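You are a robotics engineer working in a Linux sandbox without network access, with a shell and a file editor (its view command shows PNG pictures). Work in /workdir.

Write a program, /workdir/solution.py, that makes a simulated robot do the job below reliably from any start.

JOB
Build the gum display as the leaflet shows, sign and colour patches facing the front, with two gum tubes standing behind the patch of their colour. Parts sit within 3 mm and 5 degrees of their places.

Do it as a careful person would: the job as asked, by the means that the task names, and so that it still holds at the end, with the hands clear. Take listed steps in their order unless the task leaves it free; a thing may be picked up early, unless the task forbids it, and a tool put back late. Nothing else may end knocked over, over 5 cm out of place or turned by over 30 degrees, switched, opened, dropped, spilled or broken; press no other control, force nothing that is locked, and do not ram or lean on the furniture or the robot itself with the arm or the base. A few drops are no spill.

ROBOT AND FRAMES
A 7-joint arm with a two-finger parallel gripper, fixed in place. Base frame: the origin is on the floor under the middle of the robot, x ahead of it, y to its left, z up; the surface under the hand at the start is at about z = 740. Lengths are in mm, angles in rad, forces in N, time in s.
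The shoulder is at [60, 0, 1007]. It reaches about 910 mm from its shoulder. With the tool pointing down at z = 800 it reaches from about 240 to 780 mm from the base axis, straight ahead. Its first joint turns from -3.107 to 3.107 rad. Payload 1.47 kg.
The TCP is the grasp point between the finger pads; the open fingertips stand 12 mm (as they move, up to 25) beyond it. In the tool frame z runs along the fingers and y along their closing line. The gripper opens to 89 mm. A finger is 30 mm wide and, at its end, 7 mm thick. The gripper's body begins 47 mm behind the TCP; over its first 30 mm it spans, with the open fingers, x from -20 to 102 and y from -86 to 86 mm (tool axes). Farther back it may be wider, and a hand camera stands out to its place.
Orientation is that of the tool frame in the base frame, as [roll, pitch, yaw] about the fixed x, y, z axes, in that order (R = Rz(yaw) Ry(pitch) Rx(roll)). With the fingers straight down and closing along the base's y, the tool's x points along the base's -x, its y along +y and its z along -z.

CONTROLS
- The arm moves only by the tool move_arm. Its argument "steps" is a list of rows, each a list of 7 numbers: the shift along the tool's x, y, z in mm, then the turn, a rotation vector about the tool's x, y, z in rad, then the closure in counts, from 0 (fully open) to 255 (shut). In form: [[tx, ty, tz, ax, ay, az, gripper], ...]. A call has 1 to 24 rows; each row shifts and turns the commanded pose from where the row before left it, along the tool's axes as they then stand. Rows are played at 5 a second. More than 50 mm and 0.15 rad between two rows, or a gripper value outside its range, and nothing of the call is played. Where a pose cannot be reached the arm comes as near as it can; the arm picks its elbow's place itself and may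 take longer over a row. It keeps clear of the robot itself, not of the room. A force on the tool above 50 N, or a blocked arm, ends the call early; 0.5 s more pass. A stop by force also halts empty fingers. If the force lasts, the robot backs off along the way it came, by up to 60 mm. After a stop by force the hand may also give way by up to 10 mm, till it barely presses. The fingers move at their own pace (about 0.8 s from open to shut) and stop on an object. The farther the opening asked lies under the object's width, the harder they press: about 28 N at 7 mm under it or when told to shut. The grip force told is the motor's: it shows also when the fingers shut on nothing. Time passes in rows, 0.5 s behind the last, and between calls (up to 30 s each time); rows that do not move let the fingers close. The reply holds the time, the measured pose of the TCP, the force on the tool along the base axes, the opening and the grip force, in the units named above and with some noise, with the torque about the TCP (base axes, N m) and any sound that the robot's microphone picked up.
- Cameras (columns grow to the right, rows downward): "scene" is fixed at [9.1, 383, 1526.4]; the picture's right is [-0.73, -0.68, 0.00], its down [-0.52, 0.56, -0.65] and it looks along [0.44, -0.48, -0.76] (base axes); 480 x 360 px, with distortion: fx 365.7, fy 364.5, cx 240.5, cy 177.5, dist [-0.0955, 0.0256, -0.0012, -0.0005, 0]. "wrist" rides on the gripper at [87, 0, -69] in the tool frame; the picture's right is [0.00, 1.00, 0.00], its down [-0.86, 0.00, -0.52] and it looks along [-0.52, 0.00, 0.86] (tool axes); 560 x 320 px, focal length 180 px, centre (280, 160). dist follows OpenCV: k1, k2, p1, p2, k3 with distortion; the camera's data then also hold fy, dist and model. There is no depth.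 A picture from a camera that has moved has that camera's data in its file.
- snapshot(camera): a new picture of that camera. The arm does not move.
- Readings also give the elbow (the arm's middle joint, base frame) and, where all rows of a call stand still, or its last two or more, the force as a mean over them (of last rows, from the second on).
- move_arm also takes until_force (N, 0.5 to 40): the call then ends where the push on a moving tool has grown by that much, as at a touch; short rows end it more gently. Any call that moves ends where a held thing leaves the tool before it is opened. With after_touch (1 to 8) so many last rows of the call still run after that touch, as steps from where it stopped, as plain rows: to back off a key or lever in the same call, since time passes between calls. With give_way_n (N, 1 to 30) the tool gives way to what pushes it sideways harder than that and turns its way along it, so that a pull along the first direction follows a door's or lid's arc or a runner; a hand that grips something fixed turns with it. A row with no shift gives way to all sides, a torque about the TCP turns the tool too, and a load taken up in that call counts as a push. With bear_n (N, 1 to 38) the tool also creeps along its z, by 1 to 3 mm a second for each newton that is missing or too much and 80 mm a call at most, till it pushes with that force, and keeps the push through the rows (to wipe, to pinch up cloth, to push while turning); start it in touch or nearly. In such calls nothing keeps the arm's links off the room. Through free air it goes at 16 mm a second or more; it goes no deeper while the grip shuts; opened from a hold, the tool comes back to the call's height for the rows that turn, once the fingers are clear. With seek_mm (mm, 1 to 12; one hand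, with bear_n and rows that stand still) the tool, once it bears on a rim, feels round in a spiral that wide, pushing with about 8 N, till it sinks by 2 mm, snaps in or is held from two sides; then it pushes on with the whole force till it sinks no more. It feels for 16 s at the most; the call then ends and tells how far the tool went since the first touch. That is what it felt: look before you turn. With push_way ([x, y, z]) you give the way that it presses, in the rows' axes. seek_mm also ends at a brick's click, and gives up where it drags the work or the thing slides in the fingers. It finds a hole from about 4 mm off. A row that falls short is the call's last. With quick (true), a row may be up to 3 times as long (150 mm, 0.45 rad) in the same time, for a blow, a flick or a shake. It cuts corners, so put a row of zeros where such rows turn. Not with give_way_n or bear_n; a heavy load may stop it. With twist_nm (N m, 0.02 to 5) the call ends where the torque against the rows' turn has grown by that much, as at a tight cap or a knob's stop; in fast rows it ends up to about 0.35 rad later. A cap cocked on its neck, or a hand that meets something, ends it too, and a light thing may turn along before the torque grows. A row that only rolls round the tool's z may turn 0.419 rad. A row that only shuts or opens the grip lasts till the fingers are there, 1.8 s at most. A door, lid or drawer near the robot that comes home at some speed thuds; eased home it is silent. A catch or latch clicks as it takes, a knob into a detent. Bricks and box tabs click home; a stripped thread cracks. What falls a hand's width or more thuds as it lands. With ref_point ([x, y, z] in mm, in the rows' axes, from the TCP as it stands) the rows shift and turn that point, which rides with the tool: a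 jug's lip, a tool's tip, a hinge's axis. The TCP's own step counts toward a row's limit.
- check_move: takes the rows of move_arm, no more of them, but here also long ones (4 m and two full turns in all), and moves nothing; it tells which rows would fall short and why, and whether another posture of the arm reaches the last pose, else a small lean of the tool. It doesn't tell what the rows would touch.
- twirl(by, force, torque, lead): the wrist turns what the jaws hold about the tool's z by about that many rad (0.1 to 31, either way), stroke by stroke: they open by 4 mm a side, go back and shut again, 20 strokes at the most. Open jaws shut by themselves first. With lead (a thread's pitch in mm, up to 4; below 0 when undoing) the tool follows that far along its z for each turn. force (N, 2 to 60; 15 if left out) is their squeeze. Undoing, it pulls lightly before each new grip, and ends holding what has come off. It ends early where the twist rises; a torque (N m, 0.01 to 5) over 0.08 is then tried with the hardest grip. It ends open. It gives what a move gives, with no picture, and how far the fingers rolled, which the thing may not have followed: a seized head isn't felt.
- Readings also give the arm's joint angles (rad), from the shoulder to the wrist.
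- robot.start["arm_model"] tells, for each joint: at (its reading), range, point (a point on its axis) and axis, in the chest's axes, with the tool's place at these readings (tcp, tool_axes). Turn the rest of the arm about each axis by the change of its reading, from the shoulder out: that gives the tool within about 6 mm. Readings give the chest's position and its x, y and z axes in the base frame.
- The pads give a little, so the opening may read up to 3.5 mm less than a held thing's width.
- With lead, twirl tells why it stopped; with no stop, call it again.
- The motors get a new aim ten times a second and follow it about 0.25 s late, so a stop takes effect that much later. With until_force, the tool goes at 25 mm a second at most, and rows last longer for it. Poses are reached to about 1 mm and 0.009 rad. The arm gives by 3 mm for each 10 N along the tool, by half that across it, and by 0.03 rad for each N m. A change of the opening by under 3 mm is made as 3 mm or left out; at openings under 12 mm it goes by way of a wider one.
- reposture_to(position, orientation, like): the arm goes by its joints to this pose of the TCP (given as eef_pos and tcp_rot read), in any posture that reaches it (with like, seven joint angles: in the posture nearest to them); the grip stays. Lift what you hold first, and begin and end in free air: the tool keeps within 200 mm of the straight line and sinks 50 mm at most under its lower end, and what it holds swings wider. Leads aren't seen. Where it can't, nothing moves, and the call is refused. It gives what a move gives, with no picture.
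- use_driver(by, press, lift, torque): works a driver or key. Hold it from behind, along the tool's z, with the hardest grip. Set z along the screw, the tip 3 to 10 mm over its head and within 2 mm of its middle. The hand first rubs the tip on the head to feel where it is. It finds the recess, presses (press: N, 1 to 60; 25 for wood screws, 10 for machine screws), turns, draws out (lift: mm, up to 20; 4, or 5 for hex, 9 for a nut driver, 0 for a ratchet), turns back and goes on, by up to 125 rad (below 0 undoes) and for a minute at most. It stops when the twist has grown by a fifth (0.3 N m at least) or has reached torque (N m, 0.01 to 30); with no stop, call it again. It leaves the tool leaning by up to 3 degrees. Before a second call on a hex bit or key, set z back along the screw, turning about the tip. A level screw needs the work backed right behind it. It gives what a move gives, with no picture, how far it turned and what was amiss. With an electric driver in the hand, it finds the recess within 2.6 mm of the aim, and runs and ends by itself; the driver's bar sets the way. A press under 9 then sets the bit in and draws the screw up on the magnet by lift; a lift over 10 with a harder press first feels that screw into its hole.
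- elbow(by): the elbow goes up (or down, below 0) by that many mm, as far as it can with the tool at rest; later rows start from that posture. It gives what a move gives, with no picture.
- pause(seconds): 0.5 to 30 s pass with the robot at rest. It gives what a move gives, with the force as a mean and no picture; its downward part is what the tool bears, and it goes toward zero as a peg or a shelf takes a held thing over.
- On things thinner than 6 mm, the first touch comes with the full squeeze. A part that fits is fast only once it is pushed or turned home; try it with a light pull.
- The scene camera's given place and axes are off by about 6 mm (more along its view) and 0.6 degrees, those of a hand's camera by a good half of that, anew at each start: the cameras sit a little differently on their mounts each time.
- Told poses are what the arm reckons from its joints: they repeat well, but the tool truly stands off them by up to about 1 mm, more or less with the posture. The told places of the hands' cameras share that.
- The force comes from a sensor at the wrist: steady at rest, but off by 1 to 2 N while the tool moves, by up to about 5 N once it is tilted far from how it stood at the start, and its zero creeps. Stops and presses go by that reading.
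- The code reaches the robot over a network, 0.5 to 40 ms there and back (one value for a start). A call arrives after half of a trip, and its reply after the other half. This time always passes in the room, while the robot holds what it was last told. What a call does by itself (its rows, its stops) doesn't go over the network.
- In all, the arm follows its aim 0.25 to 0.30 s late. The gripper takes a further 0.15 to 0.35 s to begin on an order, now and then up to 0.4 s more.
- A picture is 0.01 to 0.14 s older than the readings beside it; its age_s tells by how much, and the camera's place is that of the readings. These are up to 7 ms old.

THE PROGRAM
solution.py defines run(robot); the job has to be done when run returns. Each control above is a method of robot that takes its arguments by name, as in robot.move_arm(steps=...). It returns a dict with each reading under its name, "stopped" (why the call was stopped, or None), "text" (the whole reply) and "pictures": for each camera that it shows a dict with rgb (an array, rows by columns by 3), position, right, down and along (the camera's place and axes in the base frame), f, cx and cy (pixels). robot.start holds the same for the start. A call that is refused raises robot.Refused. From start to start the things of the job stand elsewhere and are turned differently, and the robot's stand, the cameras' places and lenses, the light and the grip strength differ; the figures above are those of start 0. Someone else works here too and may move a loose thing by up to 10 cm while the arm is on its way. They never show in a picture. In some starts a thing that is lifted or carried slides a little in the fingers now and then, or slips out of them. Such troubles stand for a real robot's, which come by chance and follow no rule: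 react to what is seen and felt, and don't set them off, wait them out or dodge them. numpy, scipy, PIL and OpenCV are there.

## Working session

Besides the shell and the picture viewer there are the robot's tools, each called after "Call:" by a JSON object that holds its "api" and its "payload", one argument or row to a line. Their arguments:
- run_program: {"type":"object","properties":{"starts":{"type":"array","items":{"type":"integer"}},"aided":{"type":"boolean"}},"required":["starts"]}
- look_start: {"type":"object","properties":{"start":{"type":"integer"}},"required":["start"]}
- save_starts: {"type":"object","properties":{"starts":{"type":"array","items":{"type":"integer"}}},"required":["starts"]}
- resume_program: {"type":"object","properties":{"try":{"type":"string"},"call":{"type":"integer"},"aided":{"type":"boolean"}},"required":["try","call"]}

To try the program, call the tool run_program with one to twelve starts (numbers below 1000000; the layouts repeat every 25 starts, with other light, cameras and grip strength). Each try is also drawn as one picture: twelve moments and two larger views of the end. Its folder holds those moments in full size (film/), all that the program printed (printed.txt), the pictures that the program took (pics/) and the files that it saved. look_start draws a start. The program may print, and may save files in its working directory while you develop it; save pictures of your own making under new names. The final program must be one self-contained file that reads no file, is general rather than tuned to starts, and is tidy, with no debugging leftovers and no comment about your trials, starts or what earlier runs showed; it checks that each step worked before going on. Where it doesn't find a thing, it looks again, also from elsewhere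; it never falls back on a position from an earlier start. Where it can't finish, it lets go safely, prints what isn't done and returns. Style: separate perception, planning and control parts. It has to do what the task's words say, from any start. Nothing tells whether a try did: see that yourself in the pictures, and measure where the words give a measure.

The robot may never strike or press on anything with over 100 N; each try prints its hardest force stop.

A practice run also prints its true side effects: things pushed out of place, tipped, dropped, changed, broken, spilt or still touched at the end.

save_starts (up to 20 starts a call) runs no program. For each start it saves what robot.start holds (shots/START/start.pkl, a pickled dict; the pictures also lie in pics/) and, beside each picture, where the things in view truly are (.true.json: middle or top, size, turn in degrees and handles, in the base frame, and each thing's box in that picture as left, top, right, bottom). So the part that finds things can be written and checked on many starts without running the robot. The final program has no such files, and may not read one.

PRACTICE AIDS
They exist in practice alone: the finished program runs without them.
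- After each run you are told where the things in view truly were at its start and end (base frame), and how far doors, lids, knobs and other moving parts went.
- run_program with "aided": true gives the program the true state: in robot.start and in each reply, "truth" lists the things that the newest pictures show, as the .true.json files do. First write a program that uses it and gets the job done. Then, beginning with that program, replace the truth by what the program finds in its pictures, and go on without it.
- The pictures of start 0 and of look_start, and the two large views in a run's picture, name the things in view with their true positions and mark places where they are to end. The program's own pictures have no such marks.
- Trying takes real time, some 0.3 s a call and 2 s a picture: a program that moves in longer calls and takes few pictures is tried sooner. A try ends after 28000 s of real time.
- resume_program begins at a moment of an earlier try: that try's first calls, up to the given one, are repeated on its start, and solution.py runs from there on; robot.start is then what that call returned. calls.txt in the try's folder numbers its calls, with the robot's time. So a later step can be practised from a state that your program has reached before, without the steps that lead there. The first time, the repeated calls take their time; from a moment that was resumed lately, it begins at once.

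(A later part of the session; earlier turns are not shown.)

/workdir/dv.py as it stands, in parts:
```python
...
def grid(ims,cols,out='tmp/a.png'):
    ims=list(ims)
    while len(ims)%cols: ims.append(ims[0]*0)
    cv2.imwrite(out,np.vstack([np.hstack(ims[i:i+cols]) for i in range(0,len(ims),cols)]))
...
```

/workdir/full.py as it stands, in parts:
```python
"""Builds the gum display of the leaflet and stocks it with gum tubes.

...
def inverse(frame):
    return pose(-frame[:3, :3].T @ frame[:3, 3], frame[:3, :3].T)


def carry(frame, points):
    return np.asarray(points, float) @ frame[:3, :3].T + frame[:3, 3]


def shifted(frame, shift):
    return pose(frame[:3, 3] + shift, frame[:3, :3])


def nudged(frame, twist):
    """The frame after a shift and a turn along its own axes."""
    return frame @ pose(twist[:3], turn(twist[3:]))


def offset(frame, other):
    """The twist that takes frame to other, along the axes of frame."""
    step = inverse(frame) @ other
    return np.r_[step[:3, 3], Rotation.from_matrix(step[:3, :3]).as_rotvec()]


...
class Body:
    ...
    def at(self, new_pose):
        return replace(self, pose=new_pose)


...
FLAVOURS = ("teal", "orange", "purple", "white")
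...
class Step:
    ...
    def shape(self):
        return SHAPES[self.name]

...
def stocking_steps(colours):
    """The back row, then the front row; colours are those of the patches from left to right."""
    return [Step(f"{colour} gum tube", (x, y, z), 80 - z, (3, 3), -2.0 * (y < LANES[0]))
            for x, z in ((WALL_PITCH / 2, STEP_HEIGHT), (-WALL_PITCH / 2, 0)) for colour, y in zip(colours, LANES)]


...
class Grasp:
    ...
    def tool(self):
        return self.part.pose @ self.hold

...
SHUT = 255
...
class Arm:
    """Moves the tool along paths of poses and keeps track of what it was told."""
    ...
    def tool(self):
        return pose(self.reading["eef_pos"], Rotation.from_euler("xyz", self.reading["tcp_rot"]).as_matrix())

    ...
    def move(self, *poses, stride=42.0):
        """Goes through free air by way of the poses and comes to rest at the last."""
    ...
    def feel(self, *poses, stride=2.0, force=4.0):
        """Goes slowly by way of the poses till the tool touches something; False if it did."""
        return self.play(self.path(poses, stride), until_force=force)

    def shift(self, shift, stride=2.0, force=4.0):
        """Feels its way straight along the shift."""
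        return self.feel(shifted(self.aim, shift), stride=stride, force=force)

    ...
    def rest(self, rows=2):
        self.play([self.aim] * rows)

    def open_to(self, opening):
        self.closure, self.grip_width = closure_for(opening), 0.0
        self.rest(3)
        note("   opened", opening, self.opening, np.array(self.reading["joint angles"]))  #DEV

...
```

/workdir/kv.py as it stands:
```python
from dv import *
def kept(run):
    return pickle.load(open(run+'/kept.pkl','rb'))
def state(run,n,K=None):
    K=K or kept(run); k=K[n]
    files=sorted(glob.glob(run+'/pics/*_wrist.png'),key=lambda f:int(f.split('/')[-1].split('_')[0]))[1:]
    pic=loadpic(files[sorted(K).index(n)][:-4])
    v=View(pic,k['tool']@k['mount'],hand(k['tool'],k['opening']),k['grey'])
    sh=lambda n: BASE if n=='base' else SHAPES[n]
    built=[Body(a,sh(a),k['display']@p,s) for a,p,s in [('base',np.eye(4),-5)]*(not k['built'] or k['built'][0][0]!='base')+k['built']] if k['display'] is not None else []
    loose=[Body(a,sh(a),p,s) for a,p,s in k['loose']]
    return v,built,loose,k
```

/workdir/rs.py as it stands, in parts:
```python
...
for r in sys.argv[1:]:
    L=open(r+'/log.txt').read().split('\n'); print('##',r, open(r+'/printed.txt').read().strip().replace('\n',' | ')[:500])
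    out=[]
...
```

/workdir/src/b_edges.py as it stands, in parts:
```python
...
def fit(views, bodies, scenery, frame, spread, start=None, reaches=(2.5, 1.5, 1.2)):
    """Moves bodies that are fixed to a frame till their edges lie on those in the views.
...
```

View /workdir/runs/028_start3/film.png

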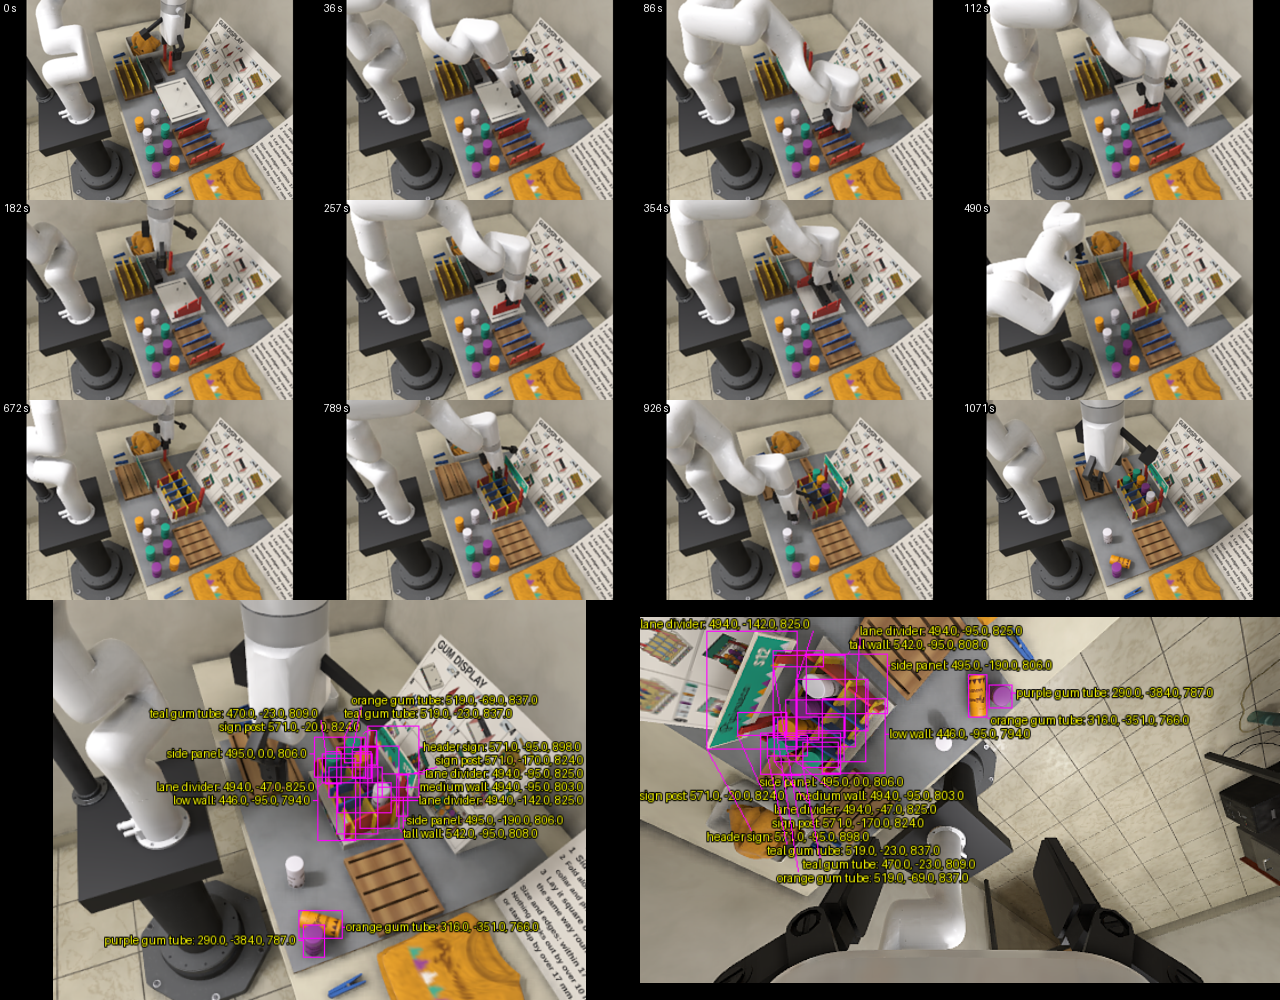

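```bash
cd /workdir; export OMP_NUM_THREADS=1 OPENBLAS_NUM_THREADS=1; cat > t_tu.py <<'E'
from kv import *
import sys
r=sys.argv[1]; K=kept(r); steps=stocking_steps(FLAVOURS)
L=open(r+'/log.txt').read().split('\n'); on=False
for l in L:
    s=l.strip()
    if 'gum tube' in s and s.startswith('====='): on=True
    if not on: continue
    if s.startswith('snap'):
        n=int(s.split()[1]); k=K[n]; inv=inverse(k['display']); o=[]
        for i,st in enumerate(steps):
            for x in k['truth'] or []:
                e=carry(inv,x['centre'])-st.place-st.shape.middle
                if x['name']==st.name and np.linalg.norm(e)<8: o.append('%d(%.1f,%.1f)'%(i,e[0],e[1]))
        if o and o!=globals().get('last'): print('  ',n,' '.join(o))
        last=o
    elif s.startswith(('=====','SET','grasp','placed','shifted','stopped')): print(re.sub(r'\s+',' ',s)[:130])
E
sed -i '1a import re' t_tu.py; python t_tu.py runs/028_start23 | head -120
```

```text
===== teal gum tube [24. 71.25 28. ] call 349
grasp 351 [-4.84 0. 79.88] width 34.6 from [ 0.18 0.07 -0.98] to [ 0.14 0.14 -0.98] [0. 0. 1.] [ 9.7 11.13]
stopped: 372 stopped in row 8: touch [415. 453.2 879.5] [-0.3, 0.3, 0.4] 34.8
   378 0(-1.1,0.1)
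placed [-0.01 0.29 0.01 -0.43 0.42 0. ] 0.56 28 [0.38 0.94 0.74]
===== orange gum tube [24. 23.75 28. ] call 378
grasp 380 [-4.84 0. 79.88] width 34.6 from [ 0.18 0.09 -0.98] to [ 0.14 0.14 -0.98] [0. 0. 1.] [ 1.7 12.93]
   382 0(-1.3,0.5)
stopped: 395 stopped in row 8: touch [450.6 419.4 879.3] [-0.3, 0.5, 0.3] 34.8
   401 0(-1.2,0.1) 1(0.0,-0.5)
placed [ 1.19 -0.86 0.12 -0.17 0.76 0. ] 0.61 30 [0.44 0.94 0.78]
SET RIGHT [ 1.19 -0.86] True
shifted [-0.01 0.22 -0. 1.59 0. -0.42]
   414 0(-0.9,0.2) 1(-0.5,0.3)
placed [ 0.35 0.22 0.07 0.76 -0.47 -0. ] 0.51 27 [0.31 0.94 0.7 ]
===== purple gum tube [ 24. -23.75 28. ] call 414
grasp 416 [-4.84 0. 79.88] width 34.6 from [ 0.19 0.05 -0.98] to [ 0.14 0.14 -0.98] [0. 0. 1.] [ 1.7 11.41]
   418 0(-1.3,0.1) 1(-0.7,0.2)
stopped: 434 stopped in row 9: touch [484.5 385.6 879.6] [-0.6, 0.4, 0.4] 34.8
   440 0(-1.1,-0.2) 1(-1.2,0.6)
placed [ 1.33 -1.99 0.09 -0.37 1.03 -0. ] 0.8 33 [0.75 0.94 0.85]
SET RIGHT [ 1.33 -1.99] True
shifted [ 0.35 -0.38 0.4 1.59 0. 1.38]
stopped: 452 stopped in row 5: touch [486.1 390.4 892.9] [-0.3, 0.5, 0.0] 33.7
   458 0(-0.7,-0.3) 1(-0.8,0.5)
placed [0.79 0.46 0.13 0.13 0.31 0. ] 0.61 30 [0.44 0.94 0.78]
===== white gum tube [ 24. -71.25 28. ] call 458
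grasp 460 [-4.84 0. 79.88] width 34.6 from [ 0.17 0.1 -0.98] to [ 0.14 0.14 -0.98] [0. 0. 1.] [ 1.7 15. ]
   462 0(-1.1,-0.1) 1(-1.1,0.7)
stopped: 476 stopped in row 7: touch [517. 351. 879.8] [-0.3, 0.8, 0.0] 34.8
   482 0(-0.9,-0.4) 1(-1.0,0.4)
placed [-1.16 -2.34 0.13 0.52 0.12 -0. ] 0.83 34 [0.76 0.94 0.9 ]
SET RIGHT [-1.16 -2.34] True
shifted [-0.17 0.41 0.5 0.61 1. -6.07]
stopped: 491 stopped in row 5: touch [520.4 356.8 892.8] [-0.2, 0.3, -0.1] 34.0
   497 0(-1.3,-0.3) 1(-1.4,0.5)
placed [ 0.14 -0.22 0.09 0.75 -0.29 -0. ] 0.77 33 [0.69 0.94 0.85]
===== teal gum tube [-24. 71.25 0. ] call 497
grasp 499 [-4.84 0. 89.88] width 34.6 from [ 0.2 0.04 -0.98] to [ 0.14 0.14 -0.98] [0. 0. 1.] [ 4.95 10.23]
   501 0(-1.0,-0.2) 1(-1.2,0.6)
stopped: 517 stopped in row 21: touch [382.3 419.8 861.1] [-0.7, 0.5, 0.0] 34.4
   523 0(-1.3,-0.0) 1(-1.4,0.8) 4(-0.7,-0.6)
placed [ 0.55 -0.14 -0.03 0.7 -0.68 0. ] 0.69 32 [0.56 0.94 0.82]
===== orange gum tube [-24. 23.75 0. ] call 523
grasp 525 [-4.84 0. 86.88] width 34.6 from [ 0.2 0.03 -0.98] to [ 0.14 0.14 -0.98] [0. 0. 1.] [ 1.7 15. ]
   527 0(-0.9,-0.3) 1(-1.0,0.5) 4(-0.3,-0.9)
stopped: 543 stopped in row 24: touch [416.5 383.9 858.4] [-0.2, 0.5, 0.3] 34.8
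   549 0(-0.9,-0.1) 1(-1.0,0.8) 4(-0.3,-0.7) 5(-1.1,-2.0)
placed [-0.89 -2.12 0.02 0.4 -0.24 0. ] 0.91 35 [0.88 0.94 0.95]
SET RIGHT [-0.89 -2.12] True
shifted [-0.04 0.35 0.4 3.48 0. 0.55]
stopped: 556 stopped in row 5: touch [415.7 386.1 864. ] [-0.5, 0.4, -0.2] 34.0
   562 0(-1.1,-0.2) 1(-1.2,0.6) 4(0.2,-0.1) 5(-0.6,-0.0)
placed [ 0.48 0.19 0.05 0.27 -0.13 -0. ] 0.69 32 [0.56 0.94 0.82]
===== purple gum tube [-24. -23.75 0. ] call 562
grasp 564 [-4.84 0. 86.88] width 34.6 from [ 0.2 0.02 -0.98] to [ 0.14 0.14 -0.98] [0. 0. 1.] [ 1.7 15. ]
   566 0(-1.0,0.1) 1(-1.1,0.9) 4(0.4,0.2) 5(-0.5,0.3)
stopped: 587 stopped in row 23: touch [449.8 350.6 862.6] [-0.2, 0.2, 0.1] 34.0
   593 0(-1.0,0.0) 1(-1.1,0.8) 4(0.3,0.1) 5(-0.5,0.2)
placed [-0.42 -1.94 -0.02 0.25 -0.21 0. ] 0.81 32 [0.75 0.89 0.87]
SET RIGHT [-0.42 -1.94] True
shifted [-0.32 -0.14 -0.17 -3.67 0. 0.37]
stopped: 600 stopped in row 5: touch [448.5 352.2 864.2] [-0.2, 0.3, -0.3] 34.0
   606 0(-0.9,0.1) 1(-0.9,0.9) 4(0.5,0.1) 5(-0.3,0.2)
placed [ 0.17 0.15 0.03 0.44 -0.32 0. ] 0.87 35 [0.81 0.94 0.92]
===== white gum tube [-24. -71.25 0. ] call 606
grasp 608 [-4.84 0. 86.88] width 34.6 from [ 0.19 0.06 -0.98] to [ 0.14 0.14 -0.98] [0. 0. 1.] [ 1.7 15. ]
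   610 0(-0.9,-0.2) 1(-1.0,0.6) 4(0.4,-0.2) 5(-0.4,-0.0)
stopped: 628 stopped in row 23: touch [483.1 317.6 858.5] [-0.3, 0.1, 0.0] 34.4
   634 0(-0.6,-0.2) 1(-0.7,0.6) 4(0.8,-0.1) 5(-0.1,0.0)
placed [ 0.46 -1.79 0.13 0.1 0.65 -0. ] 0.91 37 [0.88 0.94 0.95]
SET RIGHT [ 0.46 -1.79] True
shifted [ 0.13 -0.22 0.23 -1.24 -0. -1.73]
   647 0(-0.7,-0.3) 1(-0.7,0.5) 4(0.6,-0.3) 5(-0.1,-0.2)
placed [ 0.69 0.12 0.12 -0.21 0.47 0. ] 0.9 36 [0.88 0.94 0.93]
===== header sign [76. 0. 91.] call 647
   651 0(-1.1,-0.4) 1(-1.0,0.4) 4(0.2,-0.5) 5(-0.4,-0.4)
placed [-0.05 0.66 -0.02 0.16 -0.51 -0.64] 0.92 44 [0.98 0.86 0.98]
===== teal gum tube [24. 71.25 28. ] call 651
   655 0(0.1,0.5) 1(0.0,1.4) 4(1.4,0.6) 5(0.7,0.7)
placed [-0.23 0.25 0.01 0.01 0.12 0. ] 0.56 27 [0.38 0.94 0.74]
===== orange gum tube [24. 23.75 28. ] call 655
   658 0(-1.1,0.1) 1(-1.1,0.9) 4(0.2,0.1) 5(-0.5,0.2)
placed [ 0.48 0.82 0.09 0.47 -0.08 -0. ] 0.69 31 [0.56 0.94 0.82]
===== purple gum tube [ 24. -23.75 28. ] call 658
   661 0(-0.8,0.1) 1(-0.8,0.9) 4(0.6,0.2) 5(-0.2,0.3)
placed [-0.08 3.37 0.02 -0.19 -0.62 0. ] 0.69 29 [0.62 0.78 0.75]
SET RIGHT [-0.08 3.37] True
shifted [-0.24 0.36 -0. -1.6 0. 0.98]
   675 0(-0.7,-0.5) 1(-0.1,1.0) 4(0.6,-0.4) 5(-0.2,-0.3)
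placed [ 0.49 0.38 0.09 0.49 -0.07 -0. ] 0.52 28 [0.31 0.94 0.72]
===== white gum tube [ 24. -71.25 28. ] call 675
   678 0(-0.8,-0.0) 1(-0.1,1.5) 4(0.5,0.0) 5(-0.2,0.2)
placed [ 0.4 -0.95 0.09 0.77 -0.07 -0. ] 0.9 36 [0.88 0.94 0.93]
===== teal gum tube [-24. 71.25 0. ] call 678
   681 0(-0.7,-0.3) 1(-0.0,1.3) 4(0.6,-0.2) 5(-0.1,-0.1)
placed [ 1.06 0.06 0.05 -0.46 0.71 -0. ] 0.96 38 [0.94 0.94 0.97]
===== orange gum tube [-24. 23.75 0. ] call 681
   684 0(-1.1,0.2) 1(-0.4,1.7) 4(0.3,0.2) 5(-0.5,0.3)
placed [ 0.38 0.19 0.04 -0.07 0.1 0. ] 0.78 33 [0.69 0.94 0.87]
===== purple gum tube [-24. -23.75 0. ] call 684
   687 0(-1.0,0.2) 1(-0.2,1.7) 4(0.4,0.2) 5(-0.3,0.3)
placed [ 0.54 1.7 0.08 -0.64 0.52 0. ] 0.75 31 [0.69 0.83 0.82]
SET RIGHT [0.54 1.7 ] True
shifted [ 0.22 0.39 -0.47 0.94 0. -2.59]
   701 0(-0.9,-0.4) 1(-0.2,1.2) 4(0.4,-0.4) 5(-0.3,2.5)
placed [-0.06 -0.11 0.1 0.1 0.42 -0. ] 0.78 34 [0.69 0.94 0.88]
===== white gum tube [-24. -71.25 0. ] call 701
   704 0(-0.9,-0.1) 1(-0.1,1.5) 4(0.4,-0.1) 5(-0.2,2.8)
placed [ 0.57 -2.19 0.09 0.72 0.08 -0. ] 0.91 36 [0.88 0.95 0.95]
SET RIGHT [ 0.57 -2.19] True
shifted [ 0.38 0.41 -0.43 3.23 -0. 1.76]
   717 0(-1.0,-0.1) 1(-0.2,1.5) 4(0.4,-0.1) 5(-0.3,2.8)
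placed [ 0.25 -0.66 0.12 0.4 0.21 -0. ] 0.96 38 [0.94 0.94 0.97]
```

```bash
cd /workdir; awk '/===== white gum tube/{c++} c==1' runs/028_start23/log.txt | cut -c1-170 | head -34; grep -h "opened 38" runs/028_start*/log.txt | awk '{print $3}' | sort | uniq -c; sed -n 482,497p runs/028_start23/calls.txt | cut -c1-100
```

```text
===== white gum tube [ 24.   -71.25  28.  ] call 458
grasp 460 [-4.84  0.   79.88] width 34.6 from [ 0.17  0.1  -0.98] to [ 0.14  0.14 -0.98] [0. 0. 1.] [ 1.7 15. ]
   snap 462
   see white gum tube [ 0.16  0.63 -0.01  0.28 -0.32 -0.  ] 0.92 41 42 [0.88 0.94 0.95]
   see teal gum tube [ 0.31  0.32 -0.02  0.72 -0.35  0.  ] 0.91 59 62 [0.97 0.89 0.94]
   see white gum tube [-0.2   0.48 -0.01  0.18 -0.31  0.  ] 0.8 28 32 [0.75 0.92 0.85]
   at grasp [0.2  0.09 0.34 0.85 1.18 0.27]
   closed 34.8 27.2 [-0.3, 0.4, 0.1]
   snap 466
   held [-0.43 -0.12 -0.01 -0.55  0.2   0.02] 0.59 30
   snap 471
   slide 0.0 0.4 0.0
   display [-0.13  0.28  0.  ] 0.16 0.84 654
   held [ 0.2   0.17  0.02 -0.76  1.84  0.03] 0.65 46
   stopped: 476 stopped in row 7: touch [517.  351.  879.8] [-0.3, 0.8, 0.0] 34.8
   gap 0.45 [-0.3, 0.8, 0.0] [-0.6   2.29 -0.58 -2.66  2.86  2.01]
   opened 38.2 37.7 [ 0.39  0.33  0.27  1.96 -0.1   0.67 -0.07]
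   snap 482
   display [ 0.51 -0.04  0.  ] 1.11 0.81 575
   placed [-1.16 -2.34  0.13  0.52  0.12 -0.  ] 0.83 34 [0.76 0.94 0.9 ]
   SET RIGHT [-1.16 -2.34] True
   closed 34.0 27.9 [-0.3, 0.3, -0.1]
   shifted [-0.17  0.41  0.5   0.61  1.   -6.07]
   stopped: 491 stopped in row 5: touch [520.4 356.8 892.8] [-0.2, 0.3, -0.1] 34.0
   opened 38.2 37.7 [ 0.43  0.45  0.28  1.67 -0.14  1.03 -0.04]
   snap 497
   display [-0.16 -0.12  0.  ] 0.71 0.81 579
   placed [ 0.14 -0.22  0.09  0.75 -0.29 -0.  ] 0.77 33 [0.69 0.94 0.85]
===== teal gum tube [-24.    71.25   0.  ] call 497
grasp 499 [-4.84  0.   89.88] width 34.6 from [ 0.2   0.04 -0.98] to [ 0.14  0.14 -0.98] [0. 0. 1.] [ 4.95 10.23]
   snap 501
   see teal gum tube [-0.15 -0.2  -0.01  0.1  -0.36  0.  ] 0.88 39 43 [0.89 0.86 0.89]
   see orange gum tube [ 0.41  0.26 -0.01  0.3  -0.03 -0.  ] 0.87 37 39 [0.81 0.94 0.93]
   see purple gum tube [ 0.11 -0.48 -0.01  0.33 -0.4  -0.  ] 0.82 38 43 [0.78 0.89 0.87]
     11 37.5
      9 37.7
     14 37.8
      8 38.1
     11 38.4
      7 38.5
482 740.1 s snapshot
483 740.8 s check_move
484 743.5 s move_arm
485 746.1 s move_arm
486 747.7 s move_arm
487 749.3 s move_arm
488 750.2 s move_arm
489 751.4 s move_arm
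490 752.6 s move_arm
491 754.4 s move_arm
492 756.0 s move_arm
493 757.0 s move_arm
494 758.1 s move_arm
495 758.2 s check_move
496 760.9 s move_arm
497 760.9 s snapshot
```

```bash
cd /workdir; export OMP_NUM_THREADS=1; cat > t_z.py <<'E'
import sys
from kv import *
run=sys.argv[1]; K=kept(run); x0,y0,x1,y1,z=map(float,sys.argv[2].split(','))
ims=[]
for n in sys.argv[3:]:
    v,b,l,k=state(run,int(n),K)
    im=np.uint8(255*(v.rgb[::-1,::-1,::-1]/255)**.6)[int(y0):int(y1),int(x0):int(x1)]
    im=cv2.resize(im,None,fx=z,fy=z,interpolation=cv2.INTER_CUBIC)
    cv2.putText(im,n,(10,30),0,.8,(0,255,255),2); ims.append(im)
grid(ims,2)
E
python t_z.py runs/028_start23 160,0,400,200,3.2 466 473 482 497 || grep snap runs/028_start23/log.txt | awk '$2>455 && $2<500'
```

```text
   snap 458
   snap 462
   snap 466
   snap 471
   snap 482
   snap 497Traceback (most recent call last):
  File "/workdir/t_z.py", line 6, in <module>
    v,b,l,k=state(run,int(n),K)
            ~~~~~^^^^^^^^^^^^^^
  File "/workdir/kv.py", line 5, in state
    K=K or kept(run); k=K[n]
                        ~^^^
KeyError: 473
```

```bash
cd /workdir; export OMP_NUM_THREADS=1; python t_z.py runs/028_start23 160,0,400,200,3.2 466 471 482 497
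```

```text
(no output)
```

View /workdir/tmp/a.png

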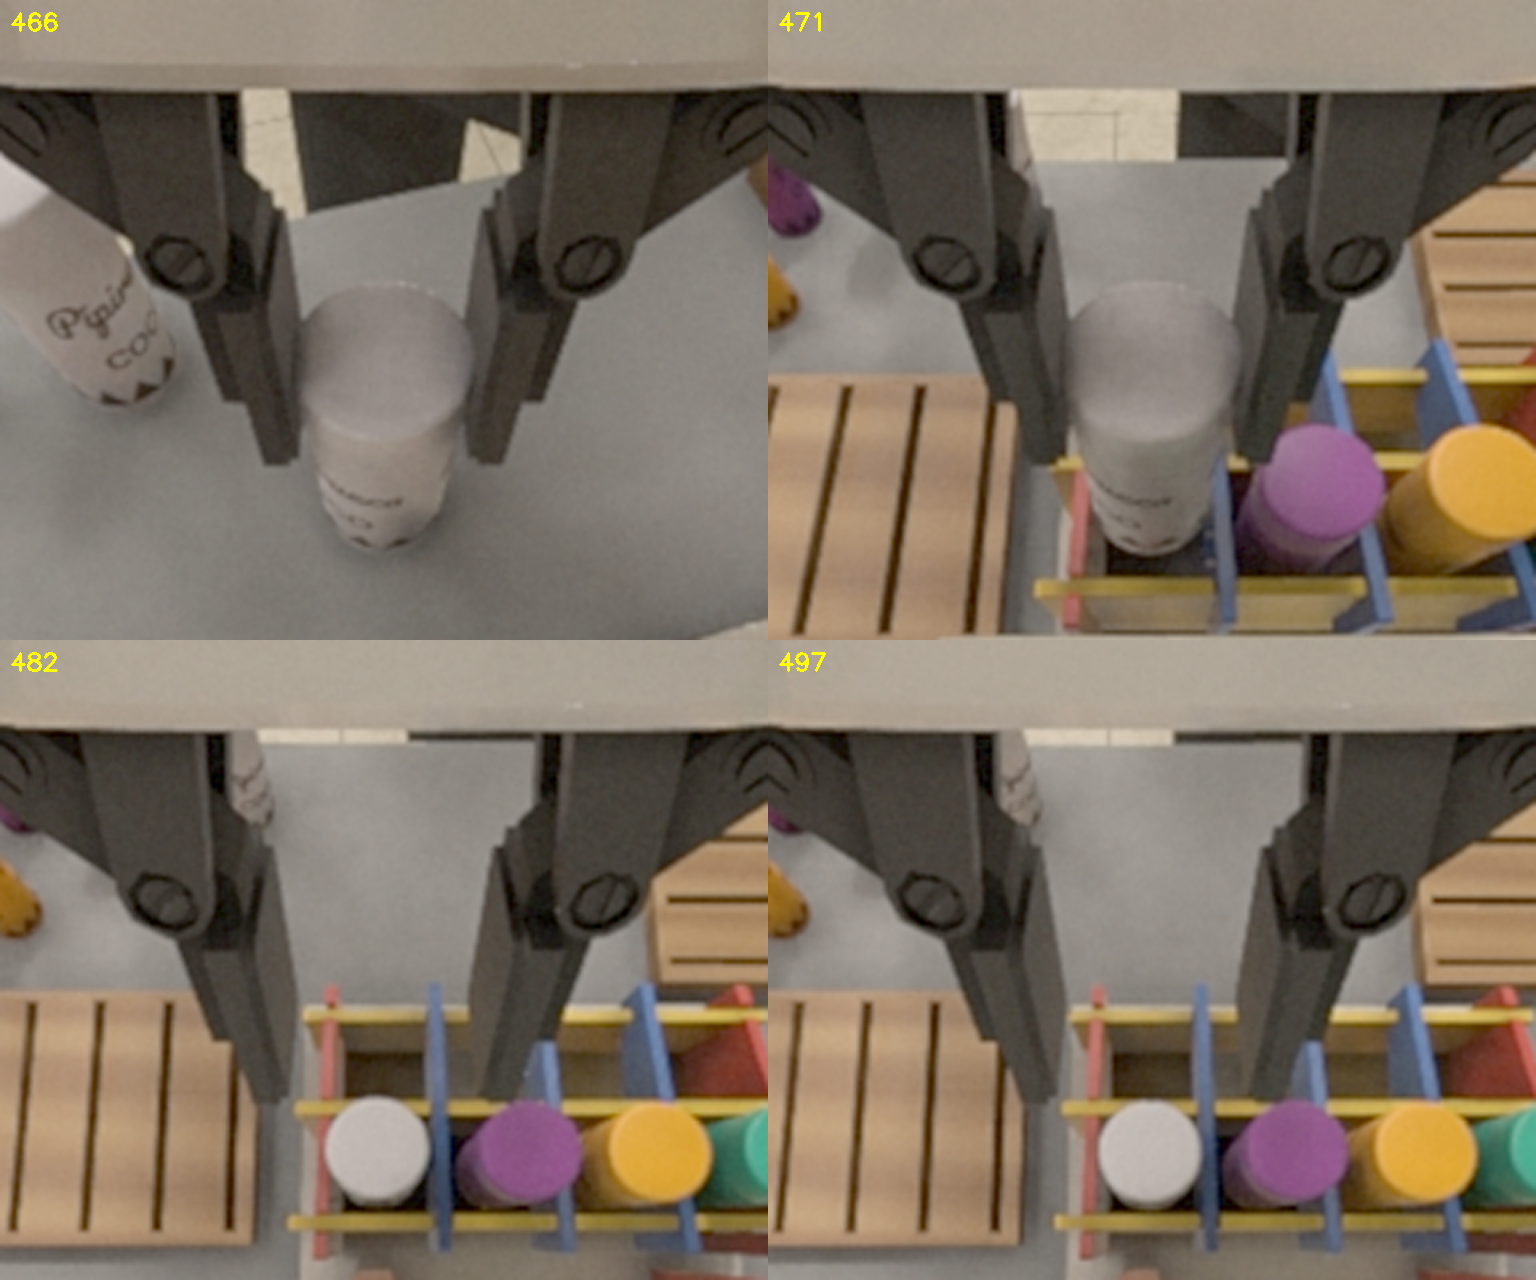

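```bash
cd /workdir; export OMP_NUM_THREADS=1 OPENBLAS_NUM_THREADS=1; cat > t_tv.py <<'E'
from kv import *
import sys
r=sys.argv[1]; K=kept(r); steps=stocking_steps(FLAVOURS)
for n in map(int,sys.argv[2:]):
    v,b,l,k=state(r,n,K); o=[]
    for i,s in enumerate(steps):
        body=s.body.at(k['display']@s.goal)
        others=[x for x in b if np.linalg.norm(x.position-body.position)>5]
        best=None
        for dy in (-3,0,3):
            res=fit([v],[body],others,body.pose,(3,3,.3,.003,.003,1e-4),nudged(body.pose,np.array([0,dy,0,0,0,0.])),reaches=(3,2,1.5))
            if best is None or res.count>best.count: best=res
        if best.count>15: e=offset(body.pose,best.pose); o.append('%d(%.1f,%.1f)%d/%.2f'%(i,e[0],e[1],best.count,best.support))
    print(n,' '.join(o))
E
python t_tv.py runs/028_start23 378 401 414 440 458 471 482 497 523 661 675 678 ; cat src/b_edges.py | sed -n 95,281p
```

```text
378 0(0.3,-0.0)28/0.56
401 0(-1.2,0.2)27/0.67 1(1.0,-0.9)30/0.61 3(-0.9,-2.8)18/0.33
414 0(-0.4,0.3)27/0.61 1(0.4,0.3)28/0.58 3(1.7,-2.7)20/0.42
440 0(-1.0,-0.1)31/0.58 1(-0.5,0.5)32/0.83 2(1.1,-1.9)34/0.88
458 0(-0.4,-0.4)29/0.56 1(0.2,0.2)32/0.88 2(1.0,0.3)30/0.61
471 0(-0.4,0.0)40/0.72 1(0.0,0.9)43/0.86 2(-0.9,1.1)29/0.78 3(0.4,0.4)22/0.51
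482 0(1.0,-0.4)36/0.73 1(0.4,0.6)38/0.77 2(-0.3,3.5)29/0.73 3(-0.6,-2.4)34/0.83 7(-0.2,0.7)20/0.44
497 0(0.3,-0.5)37/0.64 1(-0.3,0.4)38/0.77 2(-0.9,3.3)29/0.72 3(-0.0,-0.4)33/0.77 7(0.6,-1.4)18/0.45
523 0(-1.1,0.9)39/0.96 1(-0.7,1.1)38/0.91 2(-0.9,3.9)40/0.78 3(-0.5,0.3)54/0.96 4(0.1,0.1)32/0.69 7(2.9,-0.1)19/0.44
661 0(-0.7,0.5)31/0.60 1(-0.1,1.1)33/0.91 2(-0.2,4.0)30/0.73 3(0.1,0.4)33/0.90 4(0.1,0.1)28/0.69 6(-1.1,1.8)35/0.82
675 0(-0.8,-0.4)29/0.60 1(0.1,1.3)32/0.79 2(0.4,-0.1)28/0.56 3(-0.1,-1.3)33/0.89 4(0.1,-0.9)32/0.82 6(-1.2,1.2)34/0.81
678 0(0.7,-0.2)39/0.69 1(0.2,2.0)44/0.89 2(-0.7,0.4)31/0.86 3(0.3,-0.7)35/0.86 4(0.3,-0.4)34/0.78 5(0.2,0.1)37/0.92 7(-0.3,0.4)38/0.91
        """Which of the points the body covers."""
        back = inverse(body.pose)
        eye, local = carry(back, self.eye), carry(back, points)
        near = np.flatnonzero(body.shape.box.blocks(eye, local, grow))
        hidden = np.zeros(len(points), bool)
        for solid in body.shape.solids:
            if len(near) and solid.distance(eye[None])[0] > 3 + grow or grow < 0:
                hidden[near] |= solid.blocks(eye, local[near], grow)
        return hidden

    def covered(self, bodies, margin):
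        """1 where the picture shows one of the bodies or lies within that many pixels of one."""
        mask = np.zeros(self.rgb.shape[:2], np.float32)
        for body in bodies:
            for solid in body.shape.solids:
                corners = carry(body.pose, solid.corners)
                if ((corners - self.eye) @ self.place[:3, 2]).min() > 10:
                    outline = np.int32(np.clip(self.project(corners)[0], -3000, 3000))
                    cv2.fillConvexPoly(mask, cv2.convexHull(outline), 1)
        return cv2.dilate(mask, np.ones((2 * margin + 1,) * 2, np.uint8))

    @cached_property
    def open_pixels(self):
        """1 where the picture shows something else than the hand."""
        return 1 - self.covered([self.hand] * bool(self.hand), 6)


class Traces:
    """Points on the edges of a body that a view should show, with the picture across each."""

    STEP = 0.25

    def __init__(self, view, body, scenery, reach, spacing=3.5):
        self.view = view
        table = body.shape.samples
        sight = carry(inverse(body.pose), view.eye) - table["point"]
        shown = [(table[face] * sight).sum(axis=1) > 0 for face in ("face", "other_face")]
        profile = shown[0] != shown[1]
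        rows = np.flatnonzero((profile | shown[0] & ~table["round"]) & (table["point"][:, 2] > body.sunk))
        points = carry(body.pose, table["point"][rows])
        places, inside = view.project(points)
        inside[inside] = ~view.hides(body, points[inside], -0.05)
        for other in scenery + [view.hand] * bool(view.hand):
            inside[inside] = ~view.hides(other, points[inside], 1.2)
        rows, points, places = rows[inside], points[inside], places[inside]

        axes = body.pose[:3, :3]
        run = (view.project(points + 0.1 * table["tangent"][rows] @ axes.T)[0] - places) * 10
        scale = np.linalg.norm(run, axis=1)
        normals = unit(np.c_[-run[:, 1], run[:, 0]])
        outward = (table["face"][rows] + table["other_face"][rows]) @ axes.T
        normals[(view.pull(points, normals) * outward).sum(axis=1) < 0] *= -1
        stride = np.maximum(np.round(spacing / (Shape.SPACING * scale + 1e-3)), 1)
        keep = (table["rank"][rows] % stride == 0) & (table["margin"][rows] * scale > 1.6)
        self.crowded = self._crowded(places, normals, table["edge"][rows])[keep]
        self.points, self.places, self.normals = points[keep], places[keep], normals[keep]
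        self.profile = profile[rows][keep]
        self.trust = self._trust(self.normals, table["edge"][rows][keep])
        self.steps = np.arange(-reach - 2, reach + 2.01, self.STEP)
        self.strength = self._strength(body.shape.colour) if len(self) else np.zeros((0, len(self.steps)))

    def __len__(self):
        return len(self.points)

    @staticmethod
    def _crowded(places, normals, edges):
        """Points with another edge so close beside them that the two blur into one."""
        crowded = np.zeros(len(places), bool)
        first, second = cKDTree(places).query_pairs(3.5, output_type="ndarray").T
        apart = np.abs(((places[first] - places[second]) * normals[first]).sum(axis=1))
        parallel = np.abs((normals[first] * normals[second]).sum(axis=1)) > 0.9
        close = (edges[first] != edges[second]) & parallel & (apart > 0.45) & (apart < 2.2)
        crowded[first[close]] = crowded[second[close]] = True
        return crowded

    @staticmethod
    def _trust(normals, edges):
        """A weight for each point: the points of one straight stretch share their errors."""
        stretch = 16 * edges + np.rint(np.arctan2(normals[:, 1], normals[:, 0]) * 4 / np.pi) % 8
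        _, member, size = np.unique(stretch, return_inverse=True, return_counts=True)
        return 1 / (1 + size[member] / 6)

    def _strength(self, colour):
        """The contrast at each step along the normals, where the body's colour lies inside."""
        line = self.places[:, None] + self.steps[:, None] * self.normals[:, None]
        beside = np.c_[-self.normals[:, 1], self.normals[:, 0]][:, None]
        tones = np.mean([pixels(self.view.tones, line + k * beside) for k in (-1, 0, 1)], axis=0)
        slope = gaussian_filter1d(tones, 0.6 / self.STEP, axis=1, order=1) / self.STEP
        strength = np.linalg.norm(slope, axis=2)
        if colour in HUES:
            inner = pixels(self.view.likeness(colour), line - 1.5 * self.normals[:, None])
            strength *= gaussian_filter1d(ramp(inner, 0.0, 0.3), 1.5 / self.STEP, axis=1) > 0.25
        return strength

    def peaks(self, reach, about=0.0):
        """For each point the step to the best edge within reach of about, and whether there is one."""
        middle = self.strength[:, 1:-1]
        summit = (middle >= self.strength[:, :-2]) & (middle > self.strength[:, 2:]) & (middle > 4.5)
        summit &= (self.strength[:, :-2] > 0) & (self.strength[:, 2:] > 0)
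        steps = self.steps[1:-1] - np.reshape(about, (-1, 1))
        merit = np.where(summit & (np.abs(steps) <= reach), middle * np.exp(-(steps / reach) ** 2), 0)
        best, row = merit.argmax(axis=1) + 1, np.arange(len(self))
        left, top, right = (self.strength[row, best + k] for k in (-1, 0, 1))
        fine = (left - right) / (2 * np.minimum(left - 2 * top + right, -1e-6))
        return self.steps[best] + self.STEP * np.clip(fine, -1, 1), merit.max(axis=1, initial=0) > 0

    def slopes(self, frame):
        """How far each point moves across its edge for a twist of the frame that carries it."""
        pull = self.view.pull(self.points, self.normals)
        return np.c_[pull @ frame[:3, :3], np.cross(self.points - frame[:3, 3], pull) @ frame[:3, :3]]


def robust_step(slopes, misses, trust, drift, spread, scale):
    """The least-squares step for edge misses with outliers, and for a prior on each unknown."""
    step = np.zeros(len(spread))
    for width in scale * np.array([4, 2, 1.5, 1, 1, 1]):
        weights = trust / (1 + ((misses - slopes @ step) / width) ** 2) ** 2 / 0.35 ** 2
        normal = slopes.T @ (slopes * weights[:, None]) + np.diag(1 / spread ** 2)
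        step = np.linalg.solve(normal, slopes.T @ (weights * misses) - drift / spread ** 2)
    return step, np.linalg.inv(normal)


@dataclass
class Fit:
    pose: np.ndarray
    support: float      # the share of edge points found, with weight on those that run crosswise
    count: int          # how many edge points were found
    expected: int       # how many should have shown
    doubt: np.ndarray   # the covariance of the pose, as a twist along its own axes


def moved(bodies, frame, new_frame):
    change = new_frame @ inverse(frame)
    return [body.at(change @ body.pose) for body in bodies]


def trace_all(views, bodies, scenery, reach, spacing=3.5):
    traces = [Traces(view, body, [other for other in bodies if other is not body] + scenery, reach, spacing)
              for view in views for body in bodies]
    return [trace for trace in traces if len(trace)]


def search(views, bodies, scenery, frame, ranges, reach):
    """The frame at which the bodies' edges gather most contrast, out of a grid of twists.

    ranges maps an axis of the twist to the values to try on it."""
    traces = trace_all(views, bodies, scenery, reach, spacing=6)
    if not traces:
        return frame
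    grid = np.stack(np.meshgrid(*ranges.values(), indexing="ij"), axis=-1).reshape(-1, len(ranges))
    score = np.zeros(len(grid))
    for trace in traces:
        strength = gaussian_filter1d(trace.strength / (trace.strength + 10), 0.6 / Traces.STEP, axis=1)
        strength[:, [0, -1]] = np.median(strength)
        places = (trace.slopes(frame)[:, list(ranges)] @ grid.T - trace.steps[0]) / Traces.STEP
        columns = np.clip(np.rint(places).astype(int), 0, len(trace.steps) - 1)
        score += np.take_along_axis(strength, columns, axis=1).sum(axis=0)
    twist = np.zeros(6)
    twist[list(ranges)] = grid[score.argmax()]
    return nudged(frame, twist)


def fit(views, bodies, scenery, frame, spread, start=None, reaches=(2.5, 1.5, 1.2)):
    """Moves bodies that are fixed to a frame till their edges lie on those in the views.

    spread tells how far the frame is expected to lie from where it is given. Blur makes
    outlines look a little wider or narrower than they are; that swell is a seventh unknown."""
    spread, current = np.asarray(spread, float), frame if start is None else start
    for reach in reaches:
        traces = trace_all(views, moved(bodies, frame, current), scenery, reach)
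        if not traces:
            return Fit(current, 0.0, 0, 0, np.diag(spread ** 2))
        misses, found = (np.concatenate(column) for column in zip(*(t.peaks(reach) for t in traces)))
        slopes = np.vstack([np.c_[trace.slopes(current), trace.profile] for trace in traces])
        trust = np.concatenate([trace.trust for trace in traces])
        clear = ~np.concatenate([trace.crowded for trace in traces])
        use = found & clear
        step, doubt = robust_step(slopes[use], misses[use], trust[use], np.r_[offset(frame, current), 0],
                                  np.r_[spread, 0.4], reach / 2.5)
        current = nudged(current, step[:6])
        good = use & (np.abs(misses - slopes @ step) < 0.85)
        says = (unit(slopes[:, :3]) ** 2)[:, :2]
        says = np.c_[says > 2 * says[:, ::-1], np.ones(len(says))]
        shares = (good @ says + 1) / (clear @ says + 2)
        count, expected, support = int(good.sum()), int(clear.sum()), float(shares[2] + shares.min()) / 2
        SHARES[:] = shares  #DEV
    return Fit(current, support, count, expected, doubt[:6, :6])
```

```bash
cd /workdir; sed -n 469,482p runs/028_start23/calls.txt | cut -c1-100; cat > tmp/exp.py <<'E'

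def run(robot):
    import pickle
    arm = Arm(robot); arm.closure = SHUT
    print(arm.tool[:3,3], arm.tool[:3,1])
    def snap(tag):
        robot.snapshot(camera="wrist"); print(tag, arm.tool[:3,3], arm.opening, arm.reading["force"])
    snap("start")
    z = 879.8; y = np.array([0.7071,-0.7071,0])*2
    def to(h, aside=0):
        return arm.feel(shifted(arm.aim, Z*(z+h-arm.aim[2,3])+y*aside), force=4)
    to(30); to(24,1); arm.rest(); snap("24")
    to(10); arm.rest(); snap("10")
    to(-6); arm.rest(); snap("0")
    arm.open_to(38.2); arm.rest(4); snap("open")
    arm.shift(10*Z,5,force=10); arm.rest(); snap("up10")
    arm.shift(15*Z,5,force=10); arm.rest(); snap("up25")
    arm.move(shifted(arm.aim,22*Z)); snap("up47")
E
cat full.py tmp/exp.py > solution.py
```

```text
469 721.4 s move_arm
470 722.3 s move_arm
471 722.3 s snapshot
472 724.1 s move_arm
473 725.1 s move_arm
474 726.3 s move_arm
475 731.6 s move_arm
476 733.6 s move_arm
477 735.4 s move_arm
478 737.0 s move_arm
479 738.1 s move_arm
480 738.1 s check_move
481 740.1 s move_arm
482 740.1 s snapshot
```

Call:
{"api": "resume_program", "payload": {
  "try": "028_start23",
  "call": 474,
  "aided": true
}}

```text
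start 23: the program ran to its end; ended at 746 s after 22 calls; force stops 0; side effects: none; picture: runs/029_start23/film.png
truly, at the start (base frame, mm): side panel middle [578.0, 245.0, 802.0], turned -45.0 degrees; side panel middle [658.0, 165.0, 802.0], turned -45.0 degrees; step block middle [360.0, 623.0, 763.0], turned 136.0 degrees; low wall middle [158.0, 380.0, 776.0], turned -45.0 degrees; medium wall middle [211.0, 433.0, 785.0], turned -45.0 degrees; tall wall middle [184.0, 407.0, 790.0], turned -45.0 degrees; lane divider middle [551.0, 272.0, 777.0], turned -45.0 degrees; lane divider middle [605.0, 219.0, 777.0], turned -45.0 degrees; lane divider middle [631.0, 192.0, 777.0], turned -45.0 degrees; sign post middle [293.0, 612.0, 820.0], turned -45.0 degrees; sign post middle [350.0, 555.0, 820.0], turned -45.0 degrees; header sign middle [238.0, 460.0, 789.0], turned -45.0 degrees; teal gum tube middle [464.0, 184.0, 787.0], turned -10.0 degrees; teal gum tube middle [464.0, 88.0, 787.0], turned -61.0 degrees; orange gum tube middle [560.0, 88.0, 787.0], turned 24.0 degrees; orange gum tube middle [368.0, 184.0, 787.0], turned -95.0 degrees
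truly, at the end (base frame, mm): side panel middle [519.0, 322.0, 806.0], turned -45.0 degrees; side panel middle [385.0, 456.0, 806.0], turned -45.0 degrees; step block middle [469.0, 406.0, 785.0], turned 135.0 degrees; low wall middle [418.0, 355.0, 794.0], turned -45.0 degrees; medium wall middle [452.0, 389.0, 803.0], turned -45.0 degrees; tall wall middle [486.0, 423.0, 808.0], turned -45.0 degrees; lane divider middle [418.0, 422.0, 825.0], turned -45.0 degrees; lane divider middle [451.0, 389.0, 825.0], turned -45.0 degrees; lane divider middle [485.0, 355.0, 825.0], turned -45.0 degrees; sign post middle [453.0, 496.0, 824.0], turned -45.0 degrees; sign post middle [559.0, 390.0, 824.0], turned -45.0 degrees; header sign middle [506.0, 443.0, 898.0], turned -45.0 degrees; teal gum tube middle [418.0, 456.0, 837.0], turned 15.0 degrees; teal gum tube middle [464.0, 88.0, 787.0], turned -61.0 degrees; orange gum tube middle [560.0, 88.0, 787.0], turned 24.0 degrees; orange gum tube middle [451.0, 423.0, 837.0], turned -76.0 degrees
[515.2 352.6 935.4] [ 0.71 -0.71  0.  ]
start [515.2 352.6 935.4] 34.8 [-0.3, 0.7, -0.8]
24 [517.2 351.3 903.6] 34.8 [-0.6, 0.6, -0.7]
10 [517.  351.3 889.4] 34.8 [-0.5, 0.5, -0.8]
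0 [517.6 351.5 879.6] 34.8 [0.1, 0.9, -0.2]
open [516.7 351.3 879.7] 37.7 [-0.3, 0.6, -0.3]
up10 [517.3 351.4 889.6] 37.7 [-0.3, 0.5, -0.6]
up25 [517.2 351.4 904.1] 37.7 [-0.4, 0.5, -0.6]
up47 [517.2 351.5 926.9] 37.7 [-0.2, 0.5, -0.4]
```

```bash
cd /workdir; ls runs/029_start23/pics | head -20; cat > t_g.py <<'E'
import sys,glob,cv2,numpy as np
from dv import grid
x0,y0,x1,y1,z=map(float,sys.argv[2].split(','))
fs=sorted(glob.glob(sys.argv[1]+'/pics/*_wrist.png'),key=lambda f:int(f.split('/')[-1].split('_')[0]))
ims=[]
for f in fs[int(sys.argv[3]):]:
    im=np.uint8(255*(cv2.imread(f)[::-1,::-1]/255)**.6)[int(y0):int(y1),int(x0):int(x1)]
    im=cv2.resize(im,None,fx=z,fy=z,interpolation=cv2.INTER_CUBIC)
    cv2.putText(im,f.split('/')[-1][:3],(10,30),0,.8,(0,255,255),2); ims.append(im)
grid(ims,3)
E
python t_g.py runs/029_start23 270,50,420,190,3.3 -8
```

```text
524_wrist.json
524_wrist.png
528_wrist.json
528_wrist.png
531_wrist.json
531_wrist.png
534_wrist.json
534_wrist.png
537_wrist.json
537_wrist.png
540_wrist.json
540_wrist.png
543_wrist.json
543_wrist.png
545_wrist.json
545_wrist.png
```

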